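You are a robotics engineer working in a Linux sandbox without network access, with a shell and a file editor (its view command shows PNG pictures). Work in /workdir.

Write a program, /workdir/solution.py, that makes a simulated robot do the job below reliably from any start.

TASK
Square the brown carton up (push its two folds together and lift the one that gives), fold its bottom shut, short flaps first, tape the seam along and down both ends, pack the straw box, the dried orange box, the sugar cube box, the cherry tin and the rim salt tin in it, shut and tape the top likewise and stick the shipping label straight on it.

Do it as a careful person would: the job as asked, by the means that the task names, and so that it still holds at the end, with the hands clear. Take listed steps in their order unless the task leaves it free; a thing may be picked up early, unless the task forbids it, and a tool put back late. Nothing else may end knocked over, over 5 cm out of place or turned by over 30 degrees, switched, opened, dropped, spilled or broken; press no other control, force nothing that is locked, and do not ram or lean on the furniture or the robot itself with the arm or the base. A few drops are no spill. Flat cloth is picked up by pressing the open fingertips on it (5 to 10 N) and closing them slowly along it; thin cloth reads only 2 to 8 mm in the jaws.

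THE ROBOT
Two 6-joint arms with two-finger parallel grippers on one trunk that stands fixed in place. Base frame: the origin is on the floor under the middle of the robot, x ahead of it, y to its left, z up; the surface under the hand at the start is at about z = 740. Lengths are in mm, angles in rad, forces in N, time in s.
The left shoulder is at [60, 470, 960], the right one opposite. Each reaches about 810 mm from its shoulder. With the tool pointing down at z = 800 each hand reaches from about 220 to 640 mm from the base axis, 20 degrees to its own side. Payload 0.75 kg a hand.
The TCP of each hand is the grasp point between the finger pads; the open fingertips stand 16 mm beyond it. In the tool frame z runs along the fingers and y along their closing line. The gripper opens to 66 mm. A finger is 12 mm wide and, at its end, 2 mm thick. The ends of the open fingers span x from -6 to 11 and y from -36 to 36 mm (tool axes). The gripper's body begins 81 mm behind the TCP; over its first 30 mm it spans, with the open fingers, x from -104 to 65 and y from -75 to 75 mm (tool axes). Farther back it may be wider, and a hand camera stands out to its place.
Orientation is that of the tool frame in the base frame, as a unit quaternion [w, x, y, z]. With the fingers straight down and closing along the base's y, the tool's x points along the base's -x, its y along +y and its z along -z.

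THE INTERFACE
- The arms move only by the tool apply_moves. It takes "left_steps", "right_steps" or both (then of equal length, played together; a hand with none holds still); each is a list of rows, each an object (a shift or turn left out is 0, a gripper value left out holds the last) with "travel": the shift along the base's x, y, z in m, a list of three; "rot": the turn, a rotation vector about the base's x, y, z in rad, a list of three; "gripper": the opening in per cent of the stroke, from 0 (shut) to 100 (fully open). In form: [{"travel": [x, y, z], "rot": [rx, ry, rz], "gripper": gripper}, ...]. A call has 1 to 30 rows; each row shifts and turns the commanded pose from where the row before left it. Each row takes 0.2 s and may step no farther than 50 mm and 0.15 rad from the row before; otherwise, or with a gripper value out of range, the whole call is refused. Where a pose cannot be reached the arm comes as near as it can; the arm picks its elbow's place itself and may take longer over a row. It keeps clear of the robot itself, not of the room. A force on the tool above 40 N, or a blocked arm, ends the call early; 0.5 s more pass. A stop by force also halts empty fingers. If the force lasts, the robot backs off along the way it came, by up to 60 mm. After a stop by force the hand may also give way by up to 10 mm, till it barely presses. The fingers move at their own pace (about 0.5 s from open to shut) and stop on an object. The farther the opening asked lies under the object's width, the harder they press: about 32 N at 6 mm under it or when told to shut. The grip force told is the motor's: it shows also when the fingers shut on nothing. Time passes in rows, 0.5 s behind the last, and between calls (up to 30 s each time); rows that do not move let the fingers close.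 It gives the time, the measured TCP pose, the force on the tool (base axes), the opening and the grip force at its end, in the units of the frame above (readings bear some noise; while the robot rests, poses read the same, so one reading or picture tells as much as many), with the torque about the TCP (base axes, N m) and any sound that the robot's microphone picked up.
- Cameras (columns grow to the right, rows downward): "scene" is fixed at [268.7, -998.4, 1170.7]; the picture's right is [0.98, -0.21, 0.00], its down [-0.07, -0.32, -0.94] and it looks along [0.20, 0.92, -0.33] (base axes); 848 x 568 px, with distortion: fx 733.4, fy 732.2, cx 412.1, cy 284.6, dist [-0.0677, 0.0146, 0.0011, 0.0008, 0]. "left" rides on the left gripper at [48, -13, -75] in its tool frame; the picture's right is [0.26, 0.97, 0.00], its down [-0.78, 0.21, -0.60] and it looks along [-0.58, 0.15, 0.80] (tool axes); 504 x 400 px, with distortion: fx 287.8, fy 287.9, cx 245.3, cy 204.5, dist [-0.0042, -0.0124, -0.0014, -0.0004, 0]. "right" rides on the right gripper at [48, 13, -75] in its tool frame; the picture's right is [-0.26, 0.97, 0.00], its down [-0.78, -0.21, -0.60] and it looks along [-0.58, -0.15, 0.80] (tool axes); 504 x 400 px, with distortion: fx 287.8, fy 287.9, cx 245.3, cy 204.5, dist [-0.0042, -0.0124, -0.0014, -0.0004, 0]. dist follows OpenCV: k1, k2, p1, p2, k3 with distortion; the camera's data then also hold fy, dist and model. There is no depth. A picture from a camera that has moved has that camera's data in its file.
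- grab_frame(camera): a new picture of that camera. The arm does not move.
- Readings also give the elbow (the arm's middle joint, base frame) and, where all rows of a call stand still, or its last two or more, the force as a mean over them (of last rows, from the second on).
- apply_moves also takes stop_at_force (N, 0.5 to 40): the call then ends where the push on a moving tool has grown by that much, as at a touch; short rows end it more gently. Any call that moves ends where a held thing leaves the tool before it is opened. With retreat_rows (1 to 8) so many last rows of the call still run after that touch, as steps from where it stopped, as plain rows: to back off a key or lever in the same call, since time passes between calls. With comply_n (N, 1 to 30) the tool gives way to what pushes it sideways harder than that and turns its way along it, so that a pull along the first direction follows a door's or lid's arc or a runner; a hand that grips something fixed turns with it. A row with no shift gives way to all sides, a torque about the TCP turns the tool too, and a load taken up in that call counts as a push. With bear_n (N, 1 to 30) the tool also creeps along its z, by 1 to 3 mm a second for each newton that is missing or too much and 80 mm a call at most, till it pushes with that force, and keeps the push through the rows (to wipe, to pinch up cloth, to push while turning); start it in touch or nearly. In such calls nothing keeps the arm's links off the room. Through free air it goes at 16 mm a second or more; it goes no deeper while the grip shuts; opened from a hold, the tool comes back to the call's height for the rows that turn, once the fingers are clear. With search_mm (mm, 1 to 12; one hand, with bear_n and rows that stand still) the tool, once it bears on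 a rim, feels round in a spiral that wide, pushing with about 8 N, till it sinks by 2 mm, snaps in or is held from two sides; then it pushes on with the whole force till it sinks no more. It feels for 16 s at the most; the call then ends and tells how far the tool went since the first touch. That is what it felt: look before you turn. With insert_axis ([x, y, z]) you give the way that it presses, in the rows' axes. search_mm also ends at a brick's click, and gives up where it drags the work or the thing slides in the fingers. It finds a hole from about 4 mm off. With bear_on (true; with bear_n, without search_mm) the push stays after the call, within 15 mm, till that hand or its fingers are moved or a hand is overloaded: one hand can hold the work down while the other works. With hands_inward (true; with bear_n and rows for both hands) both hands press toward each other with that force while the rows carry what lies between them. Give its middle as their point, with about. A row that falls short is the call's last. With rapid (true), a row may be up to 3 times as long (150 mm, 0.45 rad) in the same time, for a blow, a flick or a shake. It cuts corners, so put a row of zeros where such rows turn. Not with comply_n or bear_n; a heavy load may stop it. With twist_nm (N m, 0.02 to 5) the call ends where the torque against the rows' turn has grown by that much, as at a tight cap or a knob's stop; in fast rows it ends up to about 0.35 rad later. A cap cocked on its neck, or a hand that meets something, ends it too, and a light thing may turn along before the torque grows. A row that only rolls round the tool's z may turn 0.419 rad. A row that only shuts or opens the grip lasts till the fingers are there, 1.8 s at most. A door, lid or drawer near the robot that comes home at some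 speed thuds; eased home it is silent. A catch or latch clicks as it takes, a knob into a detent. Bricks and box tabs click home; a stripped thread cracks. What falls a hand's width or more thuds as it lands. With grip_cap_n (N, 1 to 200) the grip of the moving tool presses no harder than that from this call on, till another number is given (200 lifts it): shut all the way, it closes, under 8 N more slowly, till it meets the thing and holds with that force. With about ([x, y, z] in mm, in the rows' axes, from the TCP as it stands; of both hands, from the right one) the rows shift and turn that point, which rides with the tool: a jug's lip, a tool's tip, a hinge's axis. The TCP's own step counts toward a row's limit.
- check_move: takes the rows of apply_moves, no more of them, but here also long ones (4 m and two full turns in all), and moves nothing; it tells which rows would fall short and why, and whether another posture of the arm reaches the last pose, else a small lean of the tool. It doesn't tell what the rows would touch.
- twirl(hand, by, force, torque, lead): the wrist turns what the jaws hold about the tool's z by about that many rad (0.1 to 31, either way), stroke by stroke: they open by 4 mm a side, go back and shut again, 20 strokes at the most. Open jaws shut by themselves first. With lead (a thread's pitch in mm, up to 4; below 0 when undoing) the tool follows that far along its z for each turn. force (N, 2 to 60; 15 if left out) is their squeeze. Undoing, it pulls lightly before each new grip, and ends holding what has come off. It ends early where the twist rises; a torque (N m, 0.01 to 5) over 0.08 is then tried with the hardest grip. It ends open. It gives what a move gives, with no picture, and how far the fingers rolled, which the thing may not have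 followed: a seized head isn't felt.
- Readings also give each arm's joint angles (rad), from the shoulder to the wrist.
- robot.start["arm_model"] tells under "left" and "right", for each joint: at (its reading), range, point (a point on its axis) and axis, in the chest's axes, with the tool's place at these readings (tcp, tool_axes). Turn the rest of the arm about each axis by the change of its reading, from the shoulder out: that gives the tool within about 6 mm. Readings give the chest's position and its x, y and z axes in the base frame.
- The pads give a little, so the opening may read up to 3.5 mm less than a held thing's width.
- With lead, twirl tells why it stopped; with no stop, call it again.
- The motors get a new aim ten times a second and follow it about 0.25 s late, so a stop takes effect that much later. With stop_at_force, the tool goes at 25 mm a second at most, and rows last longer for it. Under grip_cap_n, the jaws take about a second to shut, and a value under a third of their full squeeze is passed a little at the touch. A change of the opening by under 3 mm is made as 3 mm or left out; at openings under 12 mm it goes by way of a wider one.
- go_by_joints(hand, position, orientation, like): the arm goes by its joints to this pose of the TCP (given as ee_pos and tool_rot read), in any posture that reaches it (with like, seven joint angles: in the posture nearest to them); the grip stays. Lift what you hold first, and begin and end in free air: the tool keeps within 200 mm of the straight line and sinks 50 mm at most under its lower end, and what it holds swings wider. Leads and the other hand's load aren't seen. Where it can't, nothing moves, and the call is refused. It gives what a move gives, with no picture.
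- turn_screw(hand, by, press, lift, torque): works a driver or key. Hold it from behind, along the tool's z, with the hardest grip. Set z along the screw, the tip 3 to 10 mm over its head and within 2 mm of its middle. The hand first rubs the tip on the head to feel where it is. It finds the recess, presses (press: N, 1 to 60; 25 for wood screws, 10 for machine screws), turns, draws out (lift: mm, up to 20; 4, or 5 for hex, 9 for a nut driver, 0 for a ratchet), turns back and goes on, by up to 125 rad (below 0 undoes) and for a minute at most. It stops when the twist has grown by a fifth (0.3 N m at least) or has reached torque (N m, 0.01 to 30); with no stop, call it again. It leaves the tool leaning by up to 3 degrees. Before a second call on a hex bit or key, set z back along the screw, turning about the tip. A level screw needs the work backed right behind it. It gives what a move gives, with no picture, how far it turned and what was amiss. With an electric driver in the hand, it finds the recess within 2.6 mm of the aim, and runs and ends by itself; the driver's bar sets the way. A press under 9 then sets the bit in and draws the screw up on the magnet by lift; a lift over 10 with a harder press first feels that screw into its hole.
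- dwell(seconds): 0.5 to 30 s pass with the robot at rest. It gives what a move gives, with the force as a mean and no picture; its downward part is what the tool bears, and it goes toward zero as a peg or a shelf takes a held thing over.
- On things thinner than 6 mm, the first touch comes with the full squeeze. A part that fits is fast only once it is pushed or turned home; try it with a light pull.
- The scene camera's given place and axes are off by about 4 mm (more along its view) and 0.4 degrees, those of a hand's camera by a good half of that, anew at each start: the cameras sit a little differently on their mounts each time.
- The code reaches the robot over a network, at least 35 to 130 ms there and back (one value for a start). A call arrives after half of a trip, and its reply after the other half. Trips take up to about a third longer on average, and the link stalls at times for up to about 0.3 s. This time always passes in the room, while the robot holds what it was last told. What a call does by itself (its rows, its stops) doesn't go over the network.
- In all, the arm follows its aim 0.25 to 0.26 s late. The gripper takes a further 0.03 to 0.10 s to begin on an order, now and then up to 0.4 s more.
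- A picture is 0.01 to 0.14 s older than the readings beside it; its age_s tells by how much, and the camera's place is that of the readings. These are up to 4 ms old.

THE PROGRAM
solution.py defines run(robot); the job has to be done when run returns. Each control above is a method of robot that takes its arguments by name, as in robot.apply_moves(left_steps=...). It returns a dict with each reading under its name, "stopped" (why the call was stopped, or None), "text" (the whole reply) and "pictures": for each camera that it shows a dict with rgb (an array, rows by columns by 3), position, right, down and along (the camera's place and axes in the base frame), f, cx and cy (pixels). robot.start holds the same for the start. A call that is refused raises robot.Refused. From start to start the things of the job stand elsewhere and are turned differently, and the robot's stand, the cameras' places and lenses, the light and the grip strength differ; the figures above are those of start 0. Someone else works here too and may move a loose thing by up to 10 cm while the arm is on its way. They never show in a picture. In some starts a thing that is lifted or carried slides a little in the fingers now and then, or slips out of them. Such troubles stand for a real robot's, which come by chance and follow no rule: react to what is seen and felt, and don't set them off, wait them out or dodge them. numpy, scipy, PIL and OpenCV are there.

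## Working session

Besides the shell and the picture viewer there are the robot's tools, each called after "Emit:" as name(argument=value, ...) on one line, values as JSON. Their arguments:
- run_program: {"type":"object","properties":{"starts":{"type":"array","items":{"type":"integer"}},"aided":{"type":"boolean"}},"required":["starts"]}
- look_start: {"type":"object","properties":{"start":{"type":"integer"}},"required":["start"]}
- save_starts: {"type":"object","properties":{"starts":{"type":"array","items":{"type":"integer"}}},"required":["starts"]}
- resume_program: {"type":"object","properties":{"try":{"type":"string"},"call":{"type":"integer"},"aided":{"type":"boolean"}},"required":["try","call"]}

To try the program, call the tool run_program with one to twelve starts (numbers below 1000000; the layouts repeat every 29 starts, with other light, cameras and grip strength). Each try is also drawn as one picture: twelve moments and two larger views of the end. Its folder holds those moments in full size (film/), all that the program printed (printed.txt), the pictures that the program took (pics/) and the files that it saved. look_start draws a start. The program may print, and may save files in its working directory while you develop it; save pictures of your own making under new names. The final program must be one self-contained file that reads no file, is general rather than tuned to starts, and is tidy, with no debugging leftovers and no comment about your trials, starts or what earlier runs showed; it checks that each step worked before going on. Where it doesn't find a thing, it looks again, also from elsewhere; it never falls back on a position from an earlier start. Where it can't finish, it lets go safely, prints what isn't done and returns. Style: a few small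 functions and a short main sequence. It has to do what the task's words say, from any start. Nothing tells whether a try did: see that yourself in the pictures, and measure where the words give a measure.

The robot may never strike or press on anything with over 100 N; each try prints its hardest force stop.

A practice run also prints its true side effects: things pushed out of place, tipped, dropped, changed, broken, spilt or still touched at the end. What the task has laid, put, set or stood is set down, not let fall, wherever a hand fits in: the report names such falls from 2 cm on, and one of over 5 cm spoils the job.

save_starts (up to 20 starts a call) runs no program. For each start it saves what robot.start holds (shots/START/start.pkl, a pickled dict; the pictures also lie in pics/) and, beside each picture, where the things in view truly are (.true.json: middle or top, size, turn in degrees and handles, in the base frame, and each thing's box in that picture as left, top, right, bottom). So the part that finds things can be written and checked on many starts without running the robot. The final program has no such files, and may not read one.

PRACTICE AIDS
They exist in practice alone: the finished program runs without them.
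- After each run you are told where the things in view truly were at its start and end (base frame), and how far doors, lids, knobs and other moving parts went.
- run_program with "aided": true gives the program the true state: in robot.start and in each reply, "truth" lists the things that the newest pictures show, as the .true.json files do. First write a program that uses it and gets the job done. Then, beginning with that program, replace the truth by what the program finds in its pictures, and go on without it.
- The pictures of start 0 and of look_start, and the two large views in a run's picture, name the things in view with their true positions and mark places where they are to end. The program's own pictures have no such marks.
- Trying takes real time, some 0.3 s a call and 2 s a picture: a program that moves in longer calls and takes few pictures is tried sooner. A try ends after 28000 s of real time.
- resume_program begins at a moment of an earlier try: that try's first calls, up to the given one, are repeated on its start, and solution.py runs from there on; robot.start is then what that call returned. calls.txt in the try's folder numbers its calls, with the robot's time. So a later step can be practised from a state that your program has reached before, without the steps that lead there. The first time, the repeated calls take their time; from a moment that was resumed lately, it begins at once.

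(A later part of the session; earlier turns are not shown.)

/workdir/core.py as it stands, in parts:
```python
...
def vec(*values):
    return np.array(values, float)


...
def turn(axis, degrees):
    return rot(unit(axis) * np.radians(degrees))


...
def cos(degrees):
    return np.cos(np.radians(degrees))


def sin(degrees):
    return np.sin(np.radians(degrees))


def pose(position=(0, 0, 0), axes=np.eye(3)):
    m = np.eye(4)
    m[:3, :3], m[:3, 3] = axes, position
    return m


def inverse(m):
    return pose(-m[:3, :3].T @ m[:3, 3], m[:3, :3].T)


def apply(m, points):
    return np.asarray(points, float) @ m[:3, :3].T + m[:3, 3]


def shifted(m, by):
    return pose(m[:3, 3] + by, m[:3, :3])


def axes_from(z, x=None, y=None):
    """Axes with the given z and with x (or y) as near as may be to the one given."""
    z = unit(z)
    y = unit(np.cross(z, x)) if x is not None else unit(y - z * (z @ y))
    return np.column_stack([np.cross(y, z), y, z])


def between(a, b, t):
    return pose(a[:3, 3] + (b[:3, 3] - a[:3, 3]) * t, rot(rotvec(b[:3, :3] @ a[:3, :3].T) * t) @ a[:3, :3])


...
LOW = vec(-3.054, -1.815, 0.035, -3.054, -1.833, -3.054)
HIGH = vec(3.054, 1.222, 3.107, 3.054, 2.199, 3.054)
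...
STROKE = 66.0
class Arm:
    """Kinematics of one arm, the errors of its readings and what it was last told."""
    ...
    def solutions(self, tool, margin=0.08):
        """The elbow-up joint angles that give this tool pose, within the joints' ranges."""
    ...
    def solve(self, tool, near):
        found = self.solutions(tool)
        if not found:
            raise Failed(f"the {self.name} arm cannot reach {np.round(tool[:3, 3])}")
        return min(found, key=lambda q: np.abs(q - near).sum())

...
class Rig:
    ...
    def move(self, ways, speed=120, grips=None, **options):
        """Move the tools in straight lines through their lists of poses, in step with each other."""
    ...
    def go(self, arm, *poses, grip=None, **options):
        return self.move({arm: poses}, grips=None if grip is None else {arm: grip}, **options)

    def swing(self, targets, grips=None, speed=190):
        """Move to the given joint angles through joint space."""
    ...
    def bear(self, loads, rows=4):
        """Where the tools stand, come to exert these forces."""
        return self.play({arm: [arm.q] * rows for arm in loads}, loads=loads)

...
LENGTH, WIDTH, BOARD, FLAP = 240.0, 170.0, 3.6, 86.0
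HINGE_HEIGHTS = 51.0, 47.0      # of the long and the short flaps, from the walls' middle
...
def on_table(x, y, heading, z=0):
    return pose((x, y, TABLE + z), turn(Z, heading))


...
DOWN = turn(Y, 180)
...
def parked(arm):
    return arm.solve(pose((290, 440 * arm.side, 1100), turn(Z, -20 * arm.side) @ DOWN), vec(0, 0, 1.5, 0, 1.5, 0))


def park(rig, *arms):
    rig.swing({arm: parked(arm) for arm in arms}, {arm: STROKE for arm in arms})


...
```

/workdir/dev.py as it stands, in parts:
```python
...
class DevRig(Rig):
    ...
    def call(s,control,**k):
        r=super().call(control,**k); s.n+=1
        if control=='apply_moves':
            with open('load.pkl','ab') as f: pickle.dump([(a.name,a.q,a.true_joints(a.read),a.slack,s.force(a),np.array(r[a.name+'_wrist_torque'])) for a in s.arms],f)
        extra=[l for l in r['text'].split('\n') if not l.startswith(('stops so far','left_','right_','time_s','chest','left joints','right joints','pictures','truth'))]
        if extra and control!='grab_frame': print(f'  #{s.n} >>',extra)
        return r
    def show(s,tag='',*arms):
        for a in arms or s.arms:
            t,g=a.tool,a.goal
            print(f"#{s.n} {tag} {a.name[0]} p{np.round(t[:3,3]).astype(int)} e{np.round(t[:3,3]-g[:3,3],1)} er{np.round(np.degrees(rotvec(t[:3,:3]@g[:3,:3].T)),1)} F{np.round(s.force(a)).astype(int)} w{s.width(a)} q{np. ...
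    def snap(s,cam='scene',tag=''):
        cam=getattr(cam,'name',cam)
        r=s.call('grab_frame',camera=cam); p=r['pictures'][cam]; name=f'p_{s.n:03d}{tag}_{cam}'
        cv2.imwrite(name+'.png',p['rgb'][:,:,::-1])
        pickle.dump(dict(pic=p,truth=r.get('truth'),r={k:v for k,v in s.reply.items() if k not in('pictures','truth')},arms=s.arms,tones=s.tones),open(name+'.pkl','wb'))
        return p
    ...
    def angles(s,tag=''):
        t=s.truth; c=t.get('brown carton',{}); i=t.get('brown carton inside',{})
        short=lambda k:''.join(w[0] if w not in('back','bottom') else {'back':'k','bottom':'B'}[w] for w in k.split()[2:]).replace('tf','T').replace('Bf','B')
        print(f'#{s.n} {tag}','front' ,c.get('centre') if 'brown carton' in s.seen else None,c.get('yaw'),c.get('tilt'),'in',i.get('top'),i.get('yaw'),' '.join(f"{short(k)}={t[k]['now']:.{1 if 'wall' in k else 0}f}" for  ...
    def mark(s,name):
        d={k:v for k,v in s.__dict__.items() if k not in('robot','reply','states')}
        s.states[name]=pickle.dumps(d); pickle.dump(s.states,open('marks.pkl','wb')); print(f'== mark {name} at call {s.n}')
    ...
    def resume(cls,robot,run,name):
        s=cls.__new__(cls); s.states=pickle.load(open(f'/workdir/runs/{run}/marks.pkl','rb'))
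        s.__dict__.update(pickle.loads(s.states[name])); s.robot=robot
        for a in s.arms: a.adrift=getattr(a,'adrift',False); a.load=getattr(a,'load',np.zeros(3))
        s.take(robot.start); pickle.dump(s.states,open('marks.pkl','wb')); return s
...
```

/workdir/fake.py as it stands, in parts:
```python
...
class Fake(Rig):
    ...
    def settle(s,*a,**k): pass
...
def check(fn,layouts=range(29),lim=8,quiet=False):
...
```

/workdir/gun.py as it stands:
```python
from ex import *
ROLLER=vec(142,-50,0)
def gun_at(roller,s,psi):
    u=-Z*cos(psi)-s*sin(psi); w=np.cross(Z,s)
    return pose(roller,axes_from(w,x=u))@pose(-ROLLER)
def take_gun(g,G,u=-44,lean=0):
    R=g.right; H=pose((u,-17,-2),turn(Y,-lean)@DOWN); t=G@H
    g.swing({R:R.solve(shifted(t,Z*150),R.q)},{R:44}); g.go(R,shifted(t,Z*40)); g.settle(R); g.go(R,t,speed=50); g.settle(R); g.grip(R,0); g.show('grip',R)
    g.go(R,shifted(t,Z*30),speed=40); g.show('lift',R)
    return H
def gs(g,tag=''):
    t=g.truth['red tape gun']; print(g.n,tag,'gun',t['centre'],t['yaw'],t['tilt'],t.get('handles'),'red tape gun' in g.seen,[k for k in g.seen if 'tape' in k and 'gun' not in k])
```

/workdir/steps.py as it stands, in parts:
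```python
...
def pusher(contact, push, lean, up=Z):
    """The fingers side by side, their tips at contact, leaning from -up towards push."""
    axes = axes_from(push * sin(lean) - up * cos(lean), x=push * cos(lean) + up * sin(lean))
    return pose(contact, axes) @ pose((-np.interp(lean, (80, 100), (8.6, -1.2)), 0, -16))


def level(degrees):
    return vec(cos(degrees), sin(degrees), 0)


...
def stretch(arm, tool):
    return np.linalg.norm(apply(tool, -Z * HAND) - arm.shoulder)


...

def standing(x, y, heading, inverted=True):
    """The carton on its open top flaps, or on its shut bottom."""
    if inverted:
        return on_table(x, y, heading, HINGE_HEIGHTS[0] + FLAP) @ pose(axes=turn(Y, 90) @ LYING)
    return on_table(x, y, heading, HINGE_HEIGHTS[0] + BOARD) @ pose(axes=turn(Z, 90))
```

```bash
cd /workdir && cat > t2.py <<'EOF'
from fake import *
from steps import *
from gun import gun_at
R=Arm('right',-1)
def ok(x,y,h,ztop,beta,sg,roll):
    s=sg*level(h+90); c=vec(x,y,ztop); H=pose((-44,-17,-2),turn(Y,-beta)@DOWN@turn(Z,roll))
    key=[(c-s*160-Z*50,-5),(c-s*136-Z*50,0),(c-s*136+Z*40,0),(c+Z*12,20),(c+s*124+Z*12,45),(c+s*136-Z*50,55),(c+s*150-Z*55,15),(c+s*150+Z*40,15)]
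    path=[(a[0]+(b[0]-a[0])*t,a[1]+(b[1]-a[1])*t) for a,b in zip(key,key[1:]) for t in np.linspace(0,1,5)]
    for br in(1,-1):
        q=None
        for p,psi in path:
            S=[k for k in R.solutions(gun_at(p,s,psi)@H,.12) if k[4]*br>.2]
            if not S or (q is not None and np.abs(S[0]-q).max()>.9): break
            q=S[0]
        else: return '+' if br>0 else '-'
    return '.'
print('columns heading -15..105 step 15 ; blocks beta -30,0,30,50;  * = both heights')
for roll in (0,180):
  for sg in (1,-1):
    for x,y in((380,-100),(380,0),(380,60),(450,-100),(450,0),(450,60),(500,0)):
        def c(h,b):
            a,d=(ok(x,y,h,z,b,sg,roll) for z in (932,846)); return '*' if a!='.' and d!='.' else 'h' if a!='.' else 'l' if d!='.' else '.'
        r='  '.join(''.join(c(h,b) for h in range(-15,106,15)) for b in(-30,0,30,50))
        if set(r)!=set('. '): print(roll,sg,x,f'{y:4d}',r)
EOF
python t2.py
```

```text
columns heading -15..105 step 15 ; blocks beta -30,0,30,50;  * = both heights
0 1 380 -100 .h*...*h.  ..h....*.  .........  .........
0 1 380    0 ......*..  .........  .........  .........
0 1 450 -100 ..l...h..  ..h......  .........  .........
180 1 380 -100 ..hhhhh..  ..h*****.  ....hh...  ....**l..
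180 1 380    0 ...h***..  ....***..  .....hh..  .....*...
180 1 380   60 ....h*h..  ....h**..  .....*...  .........
180 1 450 -100 ..h***h..  ..h****..  ....hh...  ....*l...
180 1 450    0 ...h**...  ....***..  .....*...  .........
180 1 450   60 ....hh...  ....h*...  .....l...  .........
180 1 500    0 ...h*h...  ....**...  .....l...  .........
```

```bash
cd /workdir && python - <<'EOF'
s=open('steps.py').read()
a=s.index('def standing')
s=s[:a]+'''def standing(x, y, heading, height):
    """The carton's middle, x towards its left end and z up."""
    return on_table(x, y, heading + 90, height)


ON_FLAPS, ON_BOTTOM = HINGE_HEIGHTS[0] + FLAP, HINGE_HEIGHTS[0] + BOARD / 2


def ease(arm, poses, branch=1):
    """How far (rad, or dm of reach) the arm stays from its limits on the way through these poses."""
    margin, last = 1, None
    for tool in poses:
        found = [q for q in arm.solutions(tool, 0) if q[4] * branch > 0]
        if not found or last is not None and np.abs(found[0] - last).max() > 2:
            return -1
        last = found[0]
        margin = min(margin, (605 - stretch(arm, tool)) / 100, abs(last[4]) - 0.1,
                     *(last - arm.offset - LOW), *(HIGH - last + arm.offset))
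    return margin


def easiest(arm, ways, enough=0.3, branch=1):
    """The first of these lists of poses that the arm follows with ease, or else the easiest."""
    return max(ways, key=lambda poses: min(enough, ease(arm, poses, branch)))


def above(rig, tools, height=120, grips=None):
    rig.swing({arm: arm.solve(shifted(tool, Z * height), parked(arm)) for arm, tool in tools.items()}, grips)


def hinge_of(carton, normal):
    """The middle of the upper hinge of the wall with this outward normal (carton's axes)."""
    return apply(carton, normal * (abs(normal @ vec(LENGTH, WIDTH, 0)) + BOARD) / 2 + Z * HINGE_HEIGHTS[int(abs(normal[0]))])


def on_flap(carton, normal, angle, axes, radius=62, gap=0):
    """The shut fingertips on the outer face of a flap that is folded in by this angle."""
    outward = carton[:3, :3] @ normal
    face = outward * cos(angle) + Z * sin(angle)
    contact = hinge_of(carton, normal) + (Z * cos(angle) - outward * sin(angle)) * radius + face * (BOARD / 2 + gap)
    return pose(contact, axes) @ pose((-3.7 + 4.9 * np.clip(4 * face @ axes[:, 0], -1, 1), 0, -16))


def fold_pair(rig, carton, normal, angle):
    """Fold two facing flaps in together, so that the carton doesn't slide. The left hand's has this normal."""
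    def way(arm, lean, along, roll):
        inward = carton[:3, :3] @ normal * -arm.side
        aside = np.cross(Z, inward)
        aside = aside * np.sign(aside @ (carton[:3, 3] - arm.shoulder))
        axes = axes_from(inward * sin(lean) + aside * sin(along) - Z * cos(lean) * cos(along), x=inward * roll)
        start = on_flap(carton, normal * arm.side, 0, axes, gap=22)
        return [shifted(start, Z * 50), start] + [on_flap(carton, normal * arm.side, a, axes)
                                                  for a in np.linspace(0, angle, 15)]

    ways = {arm: easiest(arm, [way(arm, lean, along, roll) for along in (0, 15, 30, 42) for lean in (20, 10)
                               for roll in (1, -1)]) for arm in rig.arms}
    above(rig, {arm: way[0] for arm, way in ways.items()}, 0, {arm: 0 for arm in rig.arms}); rig.angles('above')
    rig.move({arm: way[1:2] for arm, way in ways.items()})
    rig.settle(*rig.arms); rig.angles('near')
    for i in range(2, 17, 5):
        rig.move({arm: way[i:i+5] for arm, way in ways.items()}, speed=70); rig.angles('fold'); rig.show()
    return ways


def swivel(rig, start, end):
    """Pinch a standing flap and slide the carton round by it."""
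    def way(arm, along, lean, roll):
        axes = turn(Y, lean) @ turn(Z, roll) @ DOWN
        grip = inverse(start) @ pose(hinge_of(start, Y * -arm.side), start[:3, :3]) @ pose((along, 0, FLAP - 35), axes)
        held = [between(start, end, t) @ grip for t in np.linspace(0, 1, 7)]
        return [shifted(held[0], Z * 70), *held, shifted(held[-1], Z * 70)]

    options = [(arm, easiest(arm, [way(arm, along, lean, roll) for lean in (0, 20, -20, 35, -35)
                                   for along in (0, 45, -45, 90, -90) for roll in (0, 180)])) for arm in rig.arms]
    arm, poses = max(options, key=lambda option: ease(*option))
    above(rig, {arm: poses[0]}, 0, {arm: 40})
    rig.go(arm, poses[1])
    rig.settle(arm)
    rig.grip(arm, 0); rig.angles('pinched'); rig.show('', arm)
    rig.go(arm, *poses[2:-1], speed=90)
    rig.settle(arm); rig.angles('swivelled')
    rig.grip(arm, 40)
    rig.go(arm, poses[-1]); rig.angles('let go')
'''
open('steps.py','w').write(s)
EOF
cat > solution.py <<'EOF'
import sys; sys.path.insert(0,'/workdir')
from dev import *
from steps import *
def run(robot):
    g=DevRig.resume(robot,'055_start0','stood'); L,R=g.arms
    C=standing(445,-52,6,ON_FLAPS)
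    W=fold_pair(g,C,X,135)
    g.snap(); g.mark('short135')
    g.call('dwell',seconds=10)
    g.move({a:w[-2:-8:-1] for a,w in W.items()},speed=90); g.angles('back')
    g.move({a:[shifted(a.goal,Z*90)] for a in W}); g.angles('off')
    park(g,L,R); g.angles('parked'); g.snap(); g.mark('short')
    g.call('dwell',seconds=20); g.snap(); g.angles('later')
EOF
```

```text
(no output)
```

Emit:
resume_program(try="055_start0", call=78, aided=true)

```text
start 0: the program ran to its end; ended at 230 s after 16 calls; force stops 0; side effects: none; picture: runs/056_start0/film.png
truly, at the start (base frame, mm): brown carton middle [475.0, 35.0, 742.0], turned -90.0 degrees; straw box middle [310.0, 156.0, 753.0], turned -89.0 degrees; brown carton inside top [430.0, 35.0, 828.0], turned -90.0 degrees; dried orange box middle [402.0, 339.0, 757.0], turned -90.0 degrees; sugar cube box middle [507.0, 465.0, 755.0], turned -127.0 degrees; cherry tin middle [587.0, 300.0, 760.0], turned 159.0 degrees; rim salt tin middle [646.0, 207.0, 754.0], turned -94.0 degrees; shipping label middle [565.0, -505.0, 815.0], turned -90.0 degrees; brown carton left bottom flap middle [385.0, 70.0, 749.0], turned to 0.0 degrees (shut 90.0, open 0.0); brown carton left wall middle [475.0, 70.0, 749.0], turned to 2.0 degrees (shut 90.0, open 0.0); brown carton front bottom flap middle [381.0, 35.0, 742.0], turned to 0.0 degrees (shut 90.0, open 0.0); brown carton back bottom flap middle [381.0, -135.0, 752.0], turned to 0.0 degrees (shut 90.0, open 0.0); brown carton right bottom flap middle [385.0, -170.0, 745.0], turned to -0.0 degrees (shut 90.0, open 0.0); brown carton left top flap middle [565.0, 70.0, 749.0], turned to 0.0 degrees (shut 90.0, open 0.0); brown carton back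 wall middle [475.0, -135.0, 752.0], turned to 178.0 degrees (shut 90.0, open 0.0); brown carton front top flap middle [569.0, 35.0, 742.0], turned to 0.0 degrees (shut 90.0, open 0.0)
truly, at the end (base frame, mm): brown carton middle [352.0, -57.0, 876.0], turned -84.0 degrees; straw box middle [310.0, 156.0, 753.0], turned -89.0 degrees; cherry tin middle [587.0, 300.0, 760.0], turned 159.0 degrees; rim salt tin middle [646.0, 207.0, 754.0], turned -94.0 degrees; shipping label middle [565.0, -505.0, 815.0], turned -90.0 degrees; brown carton right wall middle [452.0, -170.0, 876.0], turned to 89.3 degrees (shut 90.0, open 0.0); brown carton right bottom flap middle [448.0, -128.0, 930.0], turned to 80.7 degrees (shut 90.0, open 0.0); brown carton front bottom flap middle [352.0, -57.0, 970.0], turned to 0.0 degrees (shut 90.0, open 0.0); red tape gun middle [514.0, -363.0, 769.0], turned 5.0 degrees; brown carton right top flap middle [452.0, -170.0, 787.0], turned to 0.0 degrees (shut 90.0, open 0.0); grooved post middle [343.0, -765.0, 797.0], turned 0.0 degrees
truly, parts that move: brown carton left bottom flap turns from 90 (shut) to 0 (open) degrees: 0 at the start, 0 to 129.6 on the way, 78 at the end; brown carton left wall turns from 90 (shut) to 0 (open) degrees: 2 at the start, 2 to 94.1 on the way, 89.3 at the end; brown carton front bottom flap turns from 90 (shut) to 0 (open) degrees: 0 at the start, 0 to 0 on the way, 0 at the end; brown carton back bottom flap turns from 90 (shut) to 0 (open) degrees: 0 at the start, 0 to 0 on the way, 0 at the end; brown carton right bottom flap turns from 90 (shut) to 0 (open) degrees: -0 at the start, -0 to 134 on the way, 80.7 at the end; brown carton left top flap turns from 90 (shut) to 0 (open) degrees: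 0 at the start, 0 to 0 on the way, -0 at the end; brown carton back wall turns from 90 (shut) to 0 (open) degrees: 178 at the start, 85.9 to 178 on the way, 90.7 at the end; brown carton front top flap turns from 90 (shut) to 0 (open) degrees: 0 at the start, 0 to 1.9 on the way, 1.8 at the end
#79 above front [354.0, -59.0, 876.0] -84.0 90 in [440.0, -50.0, 921.0] -84.0 lw=89.8 rw=89.8
#83 near front [354.0, -59.0, 876.0] -84.0 90 in [440.0, -50.0, 921.0] -84.0 lw=89.8 rw=89.8
#84 fold front [354.0, -59.0, 876.0] -84.0 90 in [440.0, -50.0, 921.0] -84.0 lB=33 lw=89.7 rB=31 rw=89.7
#84  l p[440  53 990] e[5.6 7.  3.8] er[ 0.2 -0.6  0.8] F[-10  14  -1] w0.0 q[0.8 0.6 1.  0.2 1.3 2.4]
#84  r p[ 459 -157  987] e[ 3.6 -7.2  1.4] er[-0.3 -0.3 -0.6] F[ -9 -11   0] w0.0 q[0.5 0.4 1.3 0.4 1.3 1.9]
#85 fold front [354.0, -58.0, 876.0] -84.0 90 in [440.0, -49.0, 921.0] -84.0 lB=81 lw=89.3 rB=81 rw=89.3
#85  l p[443  17 952] e[4.5 5.1 7.1] er[-0.  -0.8  0.5] F[-9 13  2] w0.0 q[0.8 0.7 0.9 0.2 1.3 2.4]
#85  r p[ 456 -122  949] e[ 4.4 -6.3  4.7] er[-0.  -0.7 -0.6] F[ 4 -3  7] w0.0 q[0.6 0.5 1.3 0.4 1.2 2. ]
#86 fold front [352.0, -57.0, 876.0] -84.0 90 in [438.0, -48.0, 921.0] -84.0 fT=2 lB=130 lw=89.3 rB=131 rw=89.3
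#86  l p[434  25 903] e[-2.9 -3.7  6.2] er[-0.7 -0.1 -0.3] F[ 11 -13   3] w0.0 q[0.8 0.7 1.1 0.3 1.1 2.4]
#86  r p[ 451 -129  902] e[-2.9  4.   5.1] er[ 0.8 -0.2  0.1] F[2 4 5] w0.0 q[0.6 0.5 1.4 0.4 1.1 1.9]
== mark short135 at call 87
#89 back front [352.0, -57.0, 876.0] -84.0 90 in [439.0, -48.0, 921.0] -84.0 lB=79 lw=89.3 rB=81 rw=89.3
#90 off front [352.0, -57.0, 876.0] -84.0 90 in [439.0, -48.0, 921.0] -84.0 lB=78 lw=89.3 rB=81 rw=89.3
#91 parked front [352.0, -57.0, 876.0] -84.0 90 in [439.0, -48.0, 921.0] -84.0 rB=81 rw=89.3
== mark short at call 92
#94 later front [352.0, -57.0, 876.0] -84.0 90 in [439.0, -48.0, 921.0] -84.0 rB=81 rw=89.3
```

```bash
cd /workdir && cat > solution.py <<'EOF'
import sys; sys.path.insert(0,'/workdir')
from dev import *
from steps import *
def run(robot):
    g=DevRig.resume(robot,'056_start0','short'); L,R=g.arms
    C=standing(443,-50,6,ON_FLAPS); D=standing(435,-50,60,ON_FLAPS); g.mem['D']=D
    swivel(g,C,D); g.mark('swivelled')
    W=fold_pair(g,D,-Y,95)
    g.snap(); g.mark('long')
    g.call('dwell',seconds=30)
    g.move({a:w[-2:-8:-1] for a,w in W.items()},speed=90); g.angles('back')
    g.move({a:[shifted(a.goal,Z*90)] for a in W}); g.angles('off')
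    park(g,L,R); g.angles('parked'); g.snap(); g.mark('folded')
EOF
```

```text
(no output)
```

Emit:
resume_program(try="056_start0", call=92, aided=true)

```text
start 0: the program ran to its end; ended at 279 s after 28 calls; force stops 1, the hardest at 40 N; side effects: none; picture: runs/057_start0/film.png
truly, at the start (base frame, mm): brown carton middle [475.0, 35.0, 742.0], turned -90.0 degrees; straw box middle [310.0, 156.0, 753.0], turned -89.0 degrees; brown carton inside top [430.0, 35.0, 828.0], turned -90.0 degrees; dried orange box middle [402.0, 339.0, 757.0], turned -90.0 degrees; sugar cube box middle [507.0, 465.0, 755.0], turned -127.0 degrees; cherry tin middle [587.0, 300.0, 760.0], turned 159.0 degrees; rim salt tin middle [646.0, 207.0, 754.0], turned -94.0 degrees; shipping label middle [565.0, -505.0, 815.0], turned -90.0 degrees; brown carton left bottom flap middle [385.0, 70.0, 749.0], turned to 0.0 degrees (shut 90.0, open 0.0); brown carton left wall middle [475.0, 70.0, 749.0], turned to 2.0 degrees (shut 90.0, open 0.0); brown carton front bottom flap middle [381.0, 35.0, 742.0], turned to 0.0 degrees (shut 90.0, open 0.0); brown carton back bottom flap middle [381.0, -135.0, 752.0], turned to 0.0 degrees (shut 90.0, open 0.0); brown carton right bottom flap middle [385.0, -170.0, 745.0], turned to -0.0 degrees (shut 90.0, open 0.0); brown carton left top flap middle [565.0, 70.0, 749.0], turned to 0.0 degrees (shut 90.0, open 0.0); brown carton back wall middle [475.0, -135.0, 752.0], turned to 178.0 degrees (shut 90.0, open 0.0); brown carton front top flap middle [569.0, 35.0, 742.0], turned to 0.0 degrees (shut 90.0, open 0.0)
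truly, at the end (base frame, mm): brown carton middle [430.0, -84.0, 876.0], turned -36.0 degrees; straw box middle [310.0, 156.0, 753.0], turned -89.0 degrees; shipping label middle [565.0, -505.0, 815.0], turned -90.0 degrees; brown carton front bottom flap middle [430.0, -83.0, 970.0], turned to 1.2 degrees (shut 90.0, open 0.0); red tape gun middle [514.0, -363.0, 769.0], turned 5.0 degrees; grooved post middle [343.0, -765.0, 797.0], turned 0.0 degrees
truly, parts that move: brown carton left bottom flap turns from 90 (shut) to 0 (open) degrees: 0 at the start, 0 to 129.6 on the way, 77.2 at the end; brown carton left wall turns from 90 (shut) to 0 (open) degrees: 2 at the start, 2 to 90.1 on the way, 88 at the end; brown carton front bottom flap turns from 90 (shut) to 0 (open) degrees: 0 at the start, -0.1 to 13.7 on the way, 1.2 at the end; brown carton back bottom flap turns from 90 (shut) to 0 (open) degrees: 0 at the start, 0 to 14.3 on the way, 0.9 at the end; brown carton right bottom flap turns from 90 (shut) to 0 (open) degrees: -0 at the start, -0 to 134 on the way, 80 at the end; brown carton left top flap turns from 90 (shut) to 0 (open) degrees: 0 at the start, 0 to 0 on the way, -0 at the end; brown carton back wall turns from 90 (shut) to 0 (open) degrees: 178 at the start, 89.8 to 178 on the way, 92 at the end; brown carton front top flap turns from 90 (shut) to 0 (open) degrees: 0 at the start, -3 to 1.9 on the way, -1 at the end
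#98 pinched front [353.0, -57.0, 877.0] -84.0 90 in [439.0, -48.0, 921.0] -84.0 fT=1 lB=78 lw=89.2 rB=81 rw=89.2
#98  r p[ 362 -105  979] e[ 0.8 -1.1  0.1] er[-0.  -0.3 -0.3] F[8 9 1] w2.2 q[ 0.9  0.4  1.3  0.   1.5 -0.8]
#102 swivelled front [385.0, -123.0, 877.0] -31.0 90 in [439.0, -48.0, 921.0] -84.0 lB=78 lw=87.7 rB=81 rw=87.7
#104 let go front [384.0, -123.0, 876.0] -31.0 90 in [439.0, -48.0, 921.0] -84.0 lB=78 lw=87.7 rB=81 rw=87.7
== mark swivelled at call 104
#105 above front [384.0, -123.0, 876.0] -31.0 90 in [439.0, -48.0, 921.0] -84.0 lB=78 lw=87.7 rB=81 rw=87.7
#109 near front [384.0, -123.0, 876.0] -31.0 90 in [439.0, -48.0, 921.0] -84.0 lB=78 lw=87.7 rB=81 rw=87.7
#110 fold front [393.0, -118.0, 876.0] -31.0 90 in [439.0, -48.0, 921.0] -84.0 kB=11 kT=4 fB=14 lB=78 lw=90.1 rB=81 rw=90.1
#110  l p[ 484   34 1001] e[18.2 17.4  6.8] er[ 0.3 -1.6  2.1] F[-2 19  1] w0.0 q[0.7 0.5 1.2 0.3 0.9 1.6]
#110  r p[ 400 -115  999] e[-1.7 -7.4  0.1] er[-1.   0.1 -0.1] F[-14 -21   0] w0.0 q[ 0.8  0.2  1.5  0.1  1.1 -0.3]
#111 fold front [404.0, -90.0, 876.0] -35.0 91 in [455.0, -18.0, 919.0] -35.0 kB=14 kT=16 fB=12 fT=-3 lB=79 lw=89.7 rB=81 rw=89.7
#111  l p[513  50 988] e[60.6 56.7 17.7] er[-0.1 -2.7  7.3] F[12 27 12] w0.0 q[0.7 0.5 1.2 0.2 0.8 1.7]
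#111  r p[414 -96 974] e[ -1.6 -12.6  -0.5] er[-1.9  0.7 -0.2] F[-21 -27   4] w0.0 q[ 0.8  0.4  1.4  0.1  1.1 -0.3]
  #112 >> ['stopped in row 1 (left hand): the arm was blocked (hand on something outside); the commanded pose is now the measured one']
#112 fold front [404.0, -83.0, 876.0] -37.0 90 in [456.0, -13.0, 921.0] -37.0 kB=12 kT=3 fB=7 fT=-2 lB=78 lw=89.4 rB=81 rw=89.4
#112  l p[518  53 989] e[0. 0. 0.] er[0. 0. 0.] F[ 7 -3  4] w0.0 q[0.7 0.5 1.2 0.2 0.8 1.7]
#112  r p[415 -96 974] e[0. 0. 0.] er[0. 0. 0.] F[-2 -1  0] w0.0 q[ 0.8  0.4  1.4  0.1  1.1 -0.3]
== mark long at call 113
  #115 >> ['stopped in row 7 (left hand): the force on the tool passed its limit at 40 N (the readings are from after the stop); the commanded pose is now the measured one']
#115 back front [419.0, -78.0, 876.0] -35.0 90 in [468.0, -7.0, 921.0] -35.0 kB=13 kT=4 fB=5 fT=-2 lB=78 lw=89.5 rB=81 rw=89.5
#116 off front [430.0, -84.0, 876.0] -36.0 90 in [481.0, -14.0, 921.0] -36.0 kT=3 fB=1 fT=-1 lB=77 lw=88.0 rB=80 rw=88.0
#119 parked front [430.0, -84.0, 876.0] -36.0 90 in [481.0, -14.0, 921.0] -36.0 fB=1
== mark folded at call 120
```

```bash
cd /workdir && cat > solution.py <<'EOF'
import sys; sys.path.insert(0,'/workdir')
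from dev import *
from steps import *
def run(robot):
    g=DevRig.resume(robot,'055_start0','stood'); L,R=g.arms
    g.show=lambda *a:None
    C=standing(445,-52,6,ON_FLAPS)
    W=fold_pair(g,C,X,135)
    def at(a): return {arm:[on_flap(C,X*arm.side,k,W[arm][-1][:3,:3]) for k in a] for arm in W}
    for top,secs in ((135,0),(135,30),(135,30),(142,0),(150,0),(160,0)):
        g.move(at(np.linspace(100,top,5)),speed=70)
        if secs: g.call('dwell',seconds=secs)
        g.snap(L); g.angles(f'{top} {secs}'); DevRig.show(g)
        g.move(at(np.linspace(top,60,8)),speed=90); g.angles('rest')
EOF
```

```text
(no output)
```

Emit:
resume_program(try="055_start0", call=78, aided=true)

```text
start 0: the program ran to its end; ended at 281 s after 28 calls; force stops 0; side effects: none; picture: runs/058_start0/film.png
truly, at the start (base frame, mm): brown carton middle [475.0, 35.0, 742.0], turned -90.0 degrees; straw box middle [310.0, 156.0, 753.0], turned -89.0 degrees; brown carton inside top [430.0, 35.0, 828.0], turned -90.0 degrees; dried orange box middle [402.0, 339.0, 757.0], turned -90.0 degrees; sugar cube box middle [507.0, 465.0, 755.0], turned -127.0 degrees; cherry tin middle [587.0, 300.0, 760.0], turned 159.0 degrees; rim salt tin middle [646.0, 207.0, 754.0], turned -94.0 degrees; shipping label middle [565.0, -505.0, 815.0], turned -90.0 degrees; brown carton left bottom flap middle [385.0, 70.0, 749.0], turned to 0.0 degrees (shut 90.0, open 0.0); brown carton left wall middle [475.0, 70.0, 749.0], turned to 2.0 degrees (shut 90.0, open 0.0); brown carton front bottom flap middle [381.0, 35.0, 742.0], turned to 0.0 degrees (shut 90.0, open 0.0); brown carton back bottom flap middle [381.0, -135.0, 752.0], turned to 0.0 degrees (shut 90.0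, open 0.0); brown carton right bottom flap middle [385.0, -170.0, 745.0], turned to -0.0 degrees (shut 90.0, open 0.0); brown carton left top flap middle [565.0, 70.0, 749.0], turned to 0.0 degrees (shut 90.0, open 0.0); brown carton back wall middle [475.0, -135.0, 752.0], turned to 178.0 degrees (shut 90.0, open 0.0); brown carton front top flap middle [569.0, 35.0, 742.0], turned to 0.0 degrees (shut 90.0, open 0.0)
truly, at the end (base frame, mm): brown carton middle [349.0, -60.0, 876.0], turned -83.0 degrees; straw box middle [310.0, 156.0, 753.0], turned -89.0 degrees; brown carton inside top [435.0, -50.0, 921.0], turned -83.0 degrees; cherry tin middle [587.0, 300.0, 760.0], turned 159.0 degrees; rim salt tin middle [646.0, 207.0, 754.0], turned -94.0 degrees; shipping label middle [565.0, -505.0, 815.0], turned -90.0 degrees; brown carton left bottom flap middle [426.0, 28.0, 929.0], turned to 82.8 degrees (shut 90.0, open 0.0); brown carton right bottom flap middle [444.0, -129.0, 928.0], turned to 84.1 degrees (shut 90.0, open 0.0); brown carton left wall middle [421.0, 71.0, 876.0], turned to 89.8 degrees (shut 90.0, open 0.0); brown carton right wall middle [449.0, -171.0, 876.0], turned to 89.8 degrees (shut 90.0, open 0.0); brown carton back bottom flap middle [521.0, -40.0, 970.0], turned to 0.0 degrees (shut 90.0, open 0.0); brown carton front bottom flap middle [349.0, -60.0, 970.0], turned to 0.0 degrees (shut 90.0, open 0.0); brown carton back wall middle [521.0, -40.0, 876.0], turned to 90.2 degrees (shut 90.0, open 0.0); brown carton right top flap middle [449.0, -171.0, 787.0], turned to 0.0 degrees (shut 90.0, open 0.0); brown carton back top flap middle [521.0, -41.0, 783.0], turned to 0.7 degrees (shut 90.0, open 0.0); brown carton front top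 flap middle [350.0, -60.0, 783.0], turned to 2.0 degrees (shut 90.0, open 0.0)
truly, parts that move: brown carton left bottom flap turns from 90 (shut) to 0 (open) degrees: 0 at the start, 0 to 138.9 on the way, 82.8 at the end; brown carton left wall turns from 90 (shut) to 0 (open) degrees: 2 at the start, 2 to 89.8 on the way, 89.8 at the end; brown carton front bottom flap turns from 90 (shut) to 0 (open) degrees: 0 at the start, 0 to 0 on the way, 0 at the end; brown carton back bottom flap turns from 90 (shut) to 0 (open) degrees: 0 at the start, 0 to 0 on the way, 0 at the end; brown carton right bottom flap turns from 90 (shut) to 0 (open) degrees: -0 at the start, -0 to 139.6 on the way, 84.1 at the end; brown carton left top flap turns from 90 (shut) to 0 (open) degrees: 0 at the start, 0 to 0 on the way, -0 at the end; brown carton back wall turns from 90 (shut) to 0 (open) degrees: 178 at the start, 90.2 to 178 on the way, 90.2 at the end; brown carton front top flap turns from 90 (shut) to 0 (open) degrees: 0 at the start, 0 to 4.8 on the way, 2 at the end
 -84.0 lB=130 lw=89.5 rB=132 rw=89.5
#88  l p[434  25 904] e[-2.3 -3.9  6.9] er[-0.7 -0.2 -0.1] F[ 11 -13   2] w0.0 q[0.8 0.7 1.1 0.3 1.1 2.4]
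#88  r p[ 452 -129  901] e[-1.3  3.4  4.2] er[ 0.7 -0.3  0.3] F[3 5 5] w0.0 q[0.6 0.5 1.4 0.4 1.1 1.9]
#89 rest front [353.0, -58.0, 876.0] -84.0 90 in [440.0, -50.0, 921.0] -84.0 lB=71 lw=89.5 rB=72 rw=89.5
#92 135 30 front [353.0, -59.0, 876.0] -84.0 90 in [440.0, -50.0, 921.0] -84.0 fT=1 lB=129 lw=89.4 rB=137 rw=89.4
#92  l p[436  28 907] e[-0.6 -0.5 10. ] er[-0.9 -0.4 -0.1] F[ 4 -5  1] w0.0 q[0.8 0.7 1.1 0.3 1.1 2.4]
#92  r p[ 451 -133  896] e[-2.9 -0.2 -0.6] er[0.6 0.1 0.1] F[-2  0  3] w0.0 q[0.6 0.5 1.4 0.4 1.1 1.9]
#93 rest front [353.0, -59.0, 876.0] -84.0 90 in [440.0, -50.0, 921.0] -84.0 lB=79 lw=89.4 rB=83 rw=89.4
#96 135 30 front [353.0, -60.0, 876.0] -84.0 90 in [440.0, -50.0, 921.0] -84.0 fT=1 lB=129 lw=89.2 rB=136 rw=89.2
#96  l p[437  28 908] e[ 0.3 -1.  10.9] er[-1.3 -0.8  0.1] F[ 3 -4  1] w0.0 q[0.8 0.7 1.1 0.3 1.1 2.4]
#96  r p[ 451 -132  896] e[-2.5  0.2 -1.2] er[0.3 0.4 0.1] F[-1  2  2] w0.0 q[0.6 0.5 1.4 0.4 1.1 1.9]
#97 rest front [353.0, -60.0, 876.0] -84.0 90 in [440.0, -50.0, 921.0] -84.0 lB=80 lw=89.2 rB=83 rw=89.2
#99 142 0 front [354.0, -60.0, 876.0] -84.0 90 in [440.0, -50.0, 921.0] -84.0 fT=1 lB=139 lw=89.1 rB=140 rw=89.1
#99  l p[434  31 897] e[-2.4 -3.3  5.7] er[-0.8 -0.  -0.2] F[ 10 -14   1] w0.0 q[0.8 0.7 1.2 0.3 1.1 2.4]
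#99  r p[ 452 -136  894] e[-1.9  2.   1.9] er[ 0.7 -0.2  0.1] F[7 5 3] w0.0 q[0.6 0.5 1.4 0.4 1.1 1.9]
#100 rest front [354.0, -60.0, 876.0] -84.0 90 in [440.0, -50.0, 921.0] -84.0 lB=82 lw=89.1 rB=84 rw=89.1
#102 150 0 front [351.0, -61.0, 876.0] -84.0 90 in [440.0, -50.0, 921.0] -84.0 fT=3 lB=138 lw=89.6 rB=139 rw=89.6
#102  l p[431  31 899] e[-4.5 -9.8 12.1] er[-1.7 -0.4  0.2] F[ 12 -20   2] w0.0 q[0.8 0.6 1.2 0.3 1.  2.4]
#102  r p[ 449 -136  894] e[-5.5  9.4  7.3] er[ 1.3 -0.1  0.3] F[ 8 15  4] w0.0 q[0.6 0.5 1.5 0.4 1.1 1.8]
#103 rest front [351.0, -61.0, 876.0] -84.0 90 in [440.0, -50.0, 921.0] -84.0 lB=82 lw=89.6 rB=84 rw=89.6
#105 160 0 front [345.0, -60.0, 876.0] -83.0 90 in [440.0, -50.0, 921.0] -84.0 fT=5 lB=138 lw=89.7 rB=138 rw=89.7
#105  l p[427  33 899] e[ -6.9 -17.8  17.4] er[-2.8 -0.3  0.5] F[ 13 -28   4] w0.0 q[0.8 0.6 1.3 0.3 1.  2.3]
#105  r p[ 446 -135  896] e[-9.8 19.7 14.4] er[ 2.2 -0.2  0.5] F[ 8 23  3] w0.0 q[0.6 0.5 1.5 0.5 1.  1.8]
#106 rest front [349.0, -60.0, 876.0] -83.0 90 in [440.0, -50.0, 921.0] -84.0 lB=83 lw=89.8 rB=84 rw=89.8
```

```bash
cd /workdir && python - <<'EOF'
s=open('steps.py').read()
a=s.index('def fold_pair'); b=s.index('def swivel')
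s=s[:a]+'''def folding(arm, carton, normal, angle):
    """The poses by which a steep hand folds a flap in by this angle."""
    inward = carton[:3, :3] @ -normal
    aside = np.cross(Z, inward)
    aside = aside * np.sign(aside @ (carton[:3, 3] - arm.shoulder))

    def way(lean, along, roll):
        axes = axes_from(inward * sin(lean) + aside * sin(along) - Z * cos(lean) * cos(along), x=inward * roll)
        start = on_flap(carton, normal, 0, axes, gap=22)
        return [shifted(start, Z * 50), start] + [on_flap(carton, normal, a, axes) for a in np.linspace(0, angle, 15)]

    return easiest(arm, [way(lean, along, roll) for along in (0, 15, 30, 42) for lean in (20, 10) for roll in (1, -1)])


def fold_short_flaps(rig, carton, angle):
    """Fold both in together, so that the carton doesn't slide, and so far that they stay nearly shut."""
    ways = {arm: folding(arm, carton, X * arm.side, angle) for arm in rig.arms}
    above(rig, {arm: way[0] for arm, way in ways.items()}, 0, {arm: 0 for arm in rig.arms}); rig.angles('above')
    rig.move({arm: way[1:2] for arm, way in ways.items()})
    rig.settle(*rig.arms); rig.angles('near')
    rig.move({arm: way[2:] for arm, way in ways.items()}, speed=70); rig.angles('fold')
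    rig.call("dwell", seconds=5)
    rig.move({arm: [way[-4], way[-6], shifted(way[-6], Z * 130)] for arm, way in ways.items()}); rig.angles('off')


def fold_long_flaps(rig, carton):
    """One hand holds both short flaps down while the other starts a long one. Both end pressing on their flaps."""
    def wedge(arm, along):
        own = carton[:3, 1] * -arm.side
        aside = carton[:3, 0] * np.sign(carton[:3, 0] @ (carton[:3, 3] - arm.shoulder))
        axes = axes_from(-own * sin(20) + aside * sin(along) - Z * cos(20) * cos(along), x=own)
        tips = carton[:3, 3] - own * 17 + aside * 0.6 * along + Z * (HINGE_HEIGHTS[1] - 19 - 0.2 * along)
        tool = pose(tips, axes) @ pose((-3.7, 0, -16))
        return [shifted(tool, Z * 60) @ pose(-Z * 60), shifted(tool, Z * 50), tool]

    def dragging(arm, askew):
        def at(angle, gap=0):
            push = turn(Z, askew) @ carton[:3, 1] * arm.side
            axes = pusher(Z, push, np.interp(angle, (60, 85), (78, 55)))[:3, :3]
            return on_flap(carton, Y * -arm.side, angle, axes, np.interp(angle, (0, 60), (78, 56)), gap)

        return [shifted(at(0, 20), Z * 40), at(0, 20)] + [at(angle) for angle in range(0, 91, 5)]

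    wedges = {arm: easiest(arm, [wedge(arm, along) for along in (0, 15, 28)]) for arm in rig.arms}
    holder, first = sorted(rig.arms, key=lambda arm: -ease(arm, wedges[arm]))
    hold, drag = wedges[holder], easiest(first, [dragging(first, askew) for askew in (20, 35, 50)])
    above(rig, {holder: hold[0], first: drag[0]}, 0, {holder: STROKE, first: 0}); rig.angles('above')
    rig.move({holder: hold[1:2], first: drag[1:2]})
    rig.settle(*rig.arms)
    rig.go(holder, hold[2], speed=60); rig.angles('wedged'); rig.show(); rig.snap()
    for i in (2,5,8):
        rig.go(first, *drag[i:i+3], speed=50); rig.angles('drag'); rig.show('', first)
    rig.snap()
    rig.go(holder, hold[1], hold[0]); rig.angles('unwedged')
    rig.go(first, *drag[11:], speed=50); rig.angles('first shut')
    rig.bear({first: -Z * 10}); rig.angles('clamped'); rig.show('', first)
    second = folding(holder, carton, Y * -holder.side, 90)
    above(rig, {holder: second[0]}, 0, {holder: 0}); rig.angles('second')
    rig.go(holder, *second[1:], speed=70)
    rig.bear({holder: -Z * 10}); rig.angles('second shut'); rig.show()


'''+s[b:]
open('steps.py','w').write(s)
EOF
cat > t1.py <<'EOF'
from fake import *
from steps import *
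for x,y in ((380,-70),(380,30),(410,-30),(435,-50),(470,30),(470,-70),(450,0)):
    print(x,y)
    def fn(g):
        g.skip={k for k in g.O if k not in('platform','table')}
        C=standing(x,y,0,ON_FLAPS); D=standing(x,y,60,ON_FLAPS)
        fold_short_flaps(g,C,130); park(g,*g.arms); g.angles('parked'); swivel(g,C,D); park(g,*g.arms); g.angles('parked2'); fold_long_flaps(g,D)
    check(fn,[0])
EOF
python t1.py
cat > solution.py <<'EOF'
import sys; sys.path.insert(0,'/workdir')
from dev import *
from steps import *
def run(robot):
    g=DevRig.resume(robot,'057_start0','swivelled'); L,R=g.arms
    D=standing(433,-51,59,ON_FLAPS); g.mem['D']=D
    park(g,L,R)
    fold_long_flaps(g,D); g.snap(); g.mark('long')
EOF
```

```text
380 -70
   l-reach@fold 0:4 
380 30
410 -30
435 -50
   FAIL@fold:the left arm c 0 
470 30
   FAIL@parked:the left arm c 0 
470 -70
   FAIL@fold:the left arm c 0 
450 0
   l-reach@fold 0:6 
   r-reach@fold 0:6 
```

Emit:
resume_program(try="057_start0", call=104, aided=true)

```text
start 0: the program ran to its end; ended at 261 s after 18 calls; force stops 0; side effects: kit carton back is still touched; picture: runs/059_start0/film.png
truly, at the start (base frame, mm): brown carton middle [475.0, 35.0, 742.0], turned -90.0 degrees; straw box middle [310.0, 156.0, 753.0], turned -89.0 degrees; brown carton inside top [430.0, 35.0, 828.0], turned -90.0 degrees; dried orange box middle [402.0, 339.0, 757.0], turned -90.0 degrees; sugar cube box middle [507.0, 465.0, 755.0], turned -127.0 degrees; cherry tin middle [587.0, 300.0, 760.0], turned 159.0 degrees; rim salt tin middle [646.0, 207.0, 754.0], turned -94.0 degrees; shipping label middle [565.0, -505.0, 815.0], turned -90.0 degrees; brown carton left bottom flap middle [385.0, 70.0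, 749.0], turned to 0.0 degrees (shut 90.0, open 0.0); brown carton left wall middle [475.0, 70.0, 749.0], turned to 2.0 degrees (shut 90.0, open 0.0); brown carton front bottom flap middle [381.0, 35.0, 742.0], turned to 0.0 degrees (shut 90.0, open 0.0); brown carton back bottom flap middle [381.0, -135.0, 752.0], turned to 0.0 degrees (shut 90.0, open 0.0); brown carton right bottom flap middle [385.0, -170.0, 745.0], turned to -0.0 degrees (shut 90.0, open 0.0); brown carton left top flap middle [565.0, 70.0, 749.0], turned to 0.0 degrees (shut 90.0, open 0.0); brown carton back wall middle [475.0, -135.0, 752.0], turned to 178.0 degrees (shut 90.0, open 0.0); brown carton front top flap middle [569.0, 35.0, 742.0], turned to 0.0 degrees (shut 90.0, open 0.0)
truly, at the end (base frame, mm): brown carton middle [351.0, -180.0, 876.0], turned -30.0 degrees; straw box middle [310.0, 156.0, 753.0], turned -89.0 degrees; brown carton inside top [395.0, -105.0, 921.0], turned -30.0 degrees; dried orange box middle [402.0, 339.0, 757.0], turned -90.0 degrees; sugar cube box middle [507.0, 465.0, 755.0], turned -127.0 degrees; cherry tin middle [587.0, 300.0, 760.0], turned 159.0 degrees; rim salt tin middle [646.0, 207.0, 754.0], turned -94.0 degrees; shipping label middle [565.0, -505.0, 815.0], turned -90.0 degrees; brown carton back wall middle [443.0, -32.0, 876.0], turned to 91.9 degrees (shut 90.0, open 0.0); brown carton back bottom flap middle [442.0, -33.0, 970.0], turned to 1.5 degrees (shut 90.0, open 0.0); brown carton left bottom flap middle [327.0, -67.0, 932.0], turned to 77.7 degrees (shut 90.0, open 0.0); brown carton right bottom flap middle [466.0, -144.0, 930.0], turned to 80.4 degrees (shut 90.0, open 0.0); brown carton back top flap middle [443.0,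 -32.0, 783.0], turned to -0.5 degrees (shut 90.0, open 0.0); brown carton front bottom flap middle [351.0, -179.0, 970.0], turned to 0.1 degrees (shut 90.0, open 0.0); brown carton left wall middle [292.0, -45.0, 876.0], turned to 88.1 degrees (shut 90.0, open 0.0); brown carton right wall middle [502.0, -167.0, 876.0], turned to 88.1 degrees (shut 90.0, open 0.0)
truly, parts that move: brown carton left bottom flap turns from 90 (shut) to 0 (open) degrees: 0 at the start, 0 to 101.2 on the way, 77.7 at the end; brown carton left wall turns from 90 (shut) to 0 (open) degrees: 2 at the start, 2 to 89.3 on the way, 88.1 at the end; brown carton front bottom flap turns from 90 (shut) to 0 (open) degrees: 0 at the start, -0.1 to 0.2 on the way, 0.1 at the end; brown carton back bottom flap turns from 90 (shut) to 0 (open) degrees: 0 at the start, 0 to 12.8 on the way, 1.5 at the end; brown carton right bottom flap turns from 90 (shut) to 0 (open) degrees: -0 at the start, -0 to 99.1 on the way, 80.4 at the end; brown carton left top flap turns from 90 (shut) to 0 (open) degrees: 0 at the start, 0 to 0 on the way, -0 at the end; brown carton back wall turns from 90 (shut) to 0 (open) degrees: 178 at the start, 90.7 to 178 on the way, 91.9 at the end; brown carton front top flap turns from 90 (shut) to 0 (open) degrees: 0 at the start, 0 to 2.4 on the way, 1.7 at the end
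#106 above front [384.0, -123.0, 876.0] -31.0 90 in [439.0, -48.0, 921.0] -84.0 lB=78 lw=87.7 rB=81 rw=87.7
#110 wedged front [383.0, -122.0, 876.0] -30.0 90 in [439.0, -48.0, 921.0] -84.0 lB=101 lw=87.7 rB=98 rw=87.7
#110  l p[ 492   59 1000] e[-0.6 -0.4 -2.3] er[-0.   0.5  0.1] F[0 0 3] w0.0 q[0.4 0.7 1.2 1.5 1.3 1.2]
#110  r p[441 -38 922] e[-0.   0.4  1.2] er[ 0.1 -0.5  0.3] F[2 1 6] w65.5 q[ 0.8  0.6  1.2  0.1  1.  -0.3]
#112 drag front [382.0, -123.0, 876.0] -31.0 90 in [439.0, -48.0, 921.0] -84.0 kB=7 lw=87.7 rB=99 rw=87.7
#112  l p[479  34 996] e[ 3.6  4.3 -5.1] er[0.3 0.4 0.4] F[14 -2 -2] w0.0 q[0.5 0.7 1.2 1.5 1.2 1.2]
#113 drag front [380.0, -127.0, 876.0] -32.0 90 in [439.0, -48.0, 921.0] -84.0 kB=13 fT=2 lw=88.5 rB=99 rw=88.5
#113  l p[473  22 995] e[ 6.8  7.4 -0.8] er[-0.1  0.2  1. ] F[-2  8  3] w0.0 q[0.5 0.7 1.3 1.5 1.2 1.2]
#114 drag front [371.0, -145.0, 876.0] -30.0 90 in [439.0, -48.0, 921.0] -84.0 kB=10 fT=2 lw=87.7 rB=99 rw=87.7
#114  l p[465  10 991] e[5.  4.8 8.4] er[-0.9 -0.2  0.8] F[3 3 6] w0.0 q[0.5 0.7 1.3 1.5 1.2 1.2]
#116 unwedged front [362.0, -161.0, 876.0] -30.0 90 in [439.0, -48.0, 921.0] -84.0 kB=1 fT=2 lw=88.8 rB=81 rw=88.8
#117 first shut front [351.0, -179.0, 876.0] -30.0 90 in [439.0, -48.0, 921.0] -84.0 kB=2 fT=2 lw=88.1 rB=80 rw=88.1
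#118 clamped front [351.0, -180.0, 876.0] -30.0 90 in [439.0, -48.0, 921.0] -84.0 kB=2 fT=2 lw=88.1 rB=80 rw=88.1
#118  l p[448 -10 913] e[ -3.3   2.2 -26.8] er[ 2.   1.3 -0.5] F[-1  1  2] w0.0 q[0.6 0.8 1.1 1.  1.1 1.6]
#119 second front [351.0, -180.0, 876.0] -30.0 90 in [439.0, -48.0, 921.0] -84.0 kB=2 fT=2 lw=88.1 rB=80 rw=88.1
#121 second shut front [351.0, -180.0, 876.0] -30.0 90 in [439.0, -48.0, 921.0] -84.0 kB=2 fT=2 lw=88.1 rB=80 rw=88.1
#121  l p[448 -10 911] e[ -3.6   2.4 -29. ] er[ 2.2  1.5 -0.5] F[-2  2  2] w0.0 q[0.6 0.8 1.1 1.  1.1 1.6]
#121  r p[418 -73 925] e[ -3.6  -3.5 -23.1] er[-2.1  1.6  0.2] F[2 1 3] w0.0 q[ 0.8  0.5  1.4  0.1  1.  -0.3]
== mark long at call 122
```

```bash
cd /workdir && python - <<'EOF'
import cv2,numpy as np
ims=[cv2.imread(f'runs/059_start0/p_{n}_scene.png')[60:400,230:630] for n in (111,115)]
im=cv2.resize(np.hstack(ims),None,fx=2,fy=2,interpolation=cv2.INTER_CUBIC); cv2.imwrite('v/m.png',np.clip(255*(im/255.)**.7,0,255).astype(np.uint8))
EOF
```

```text
(no output)
```

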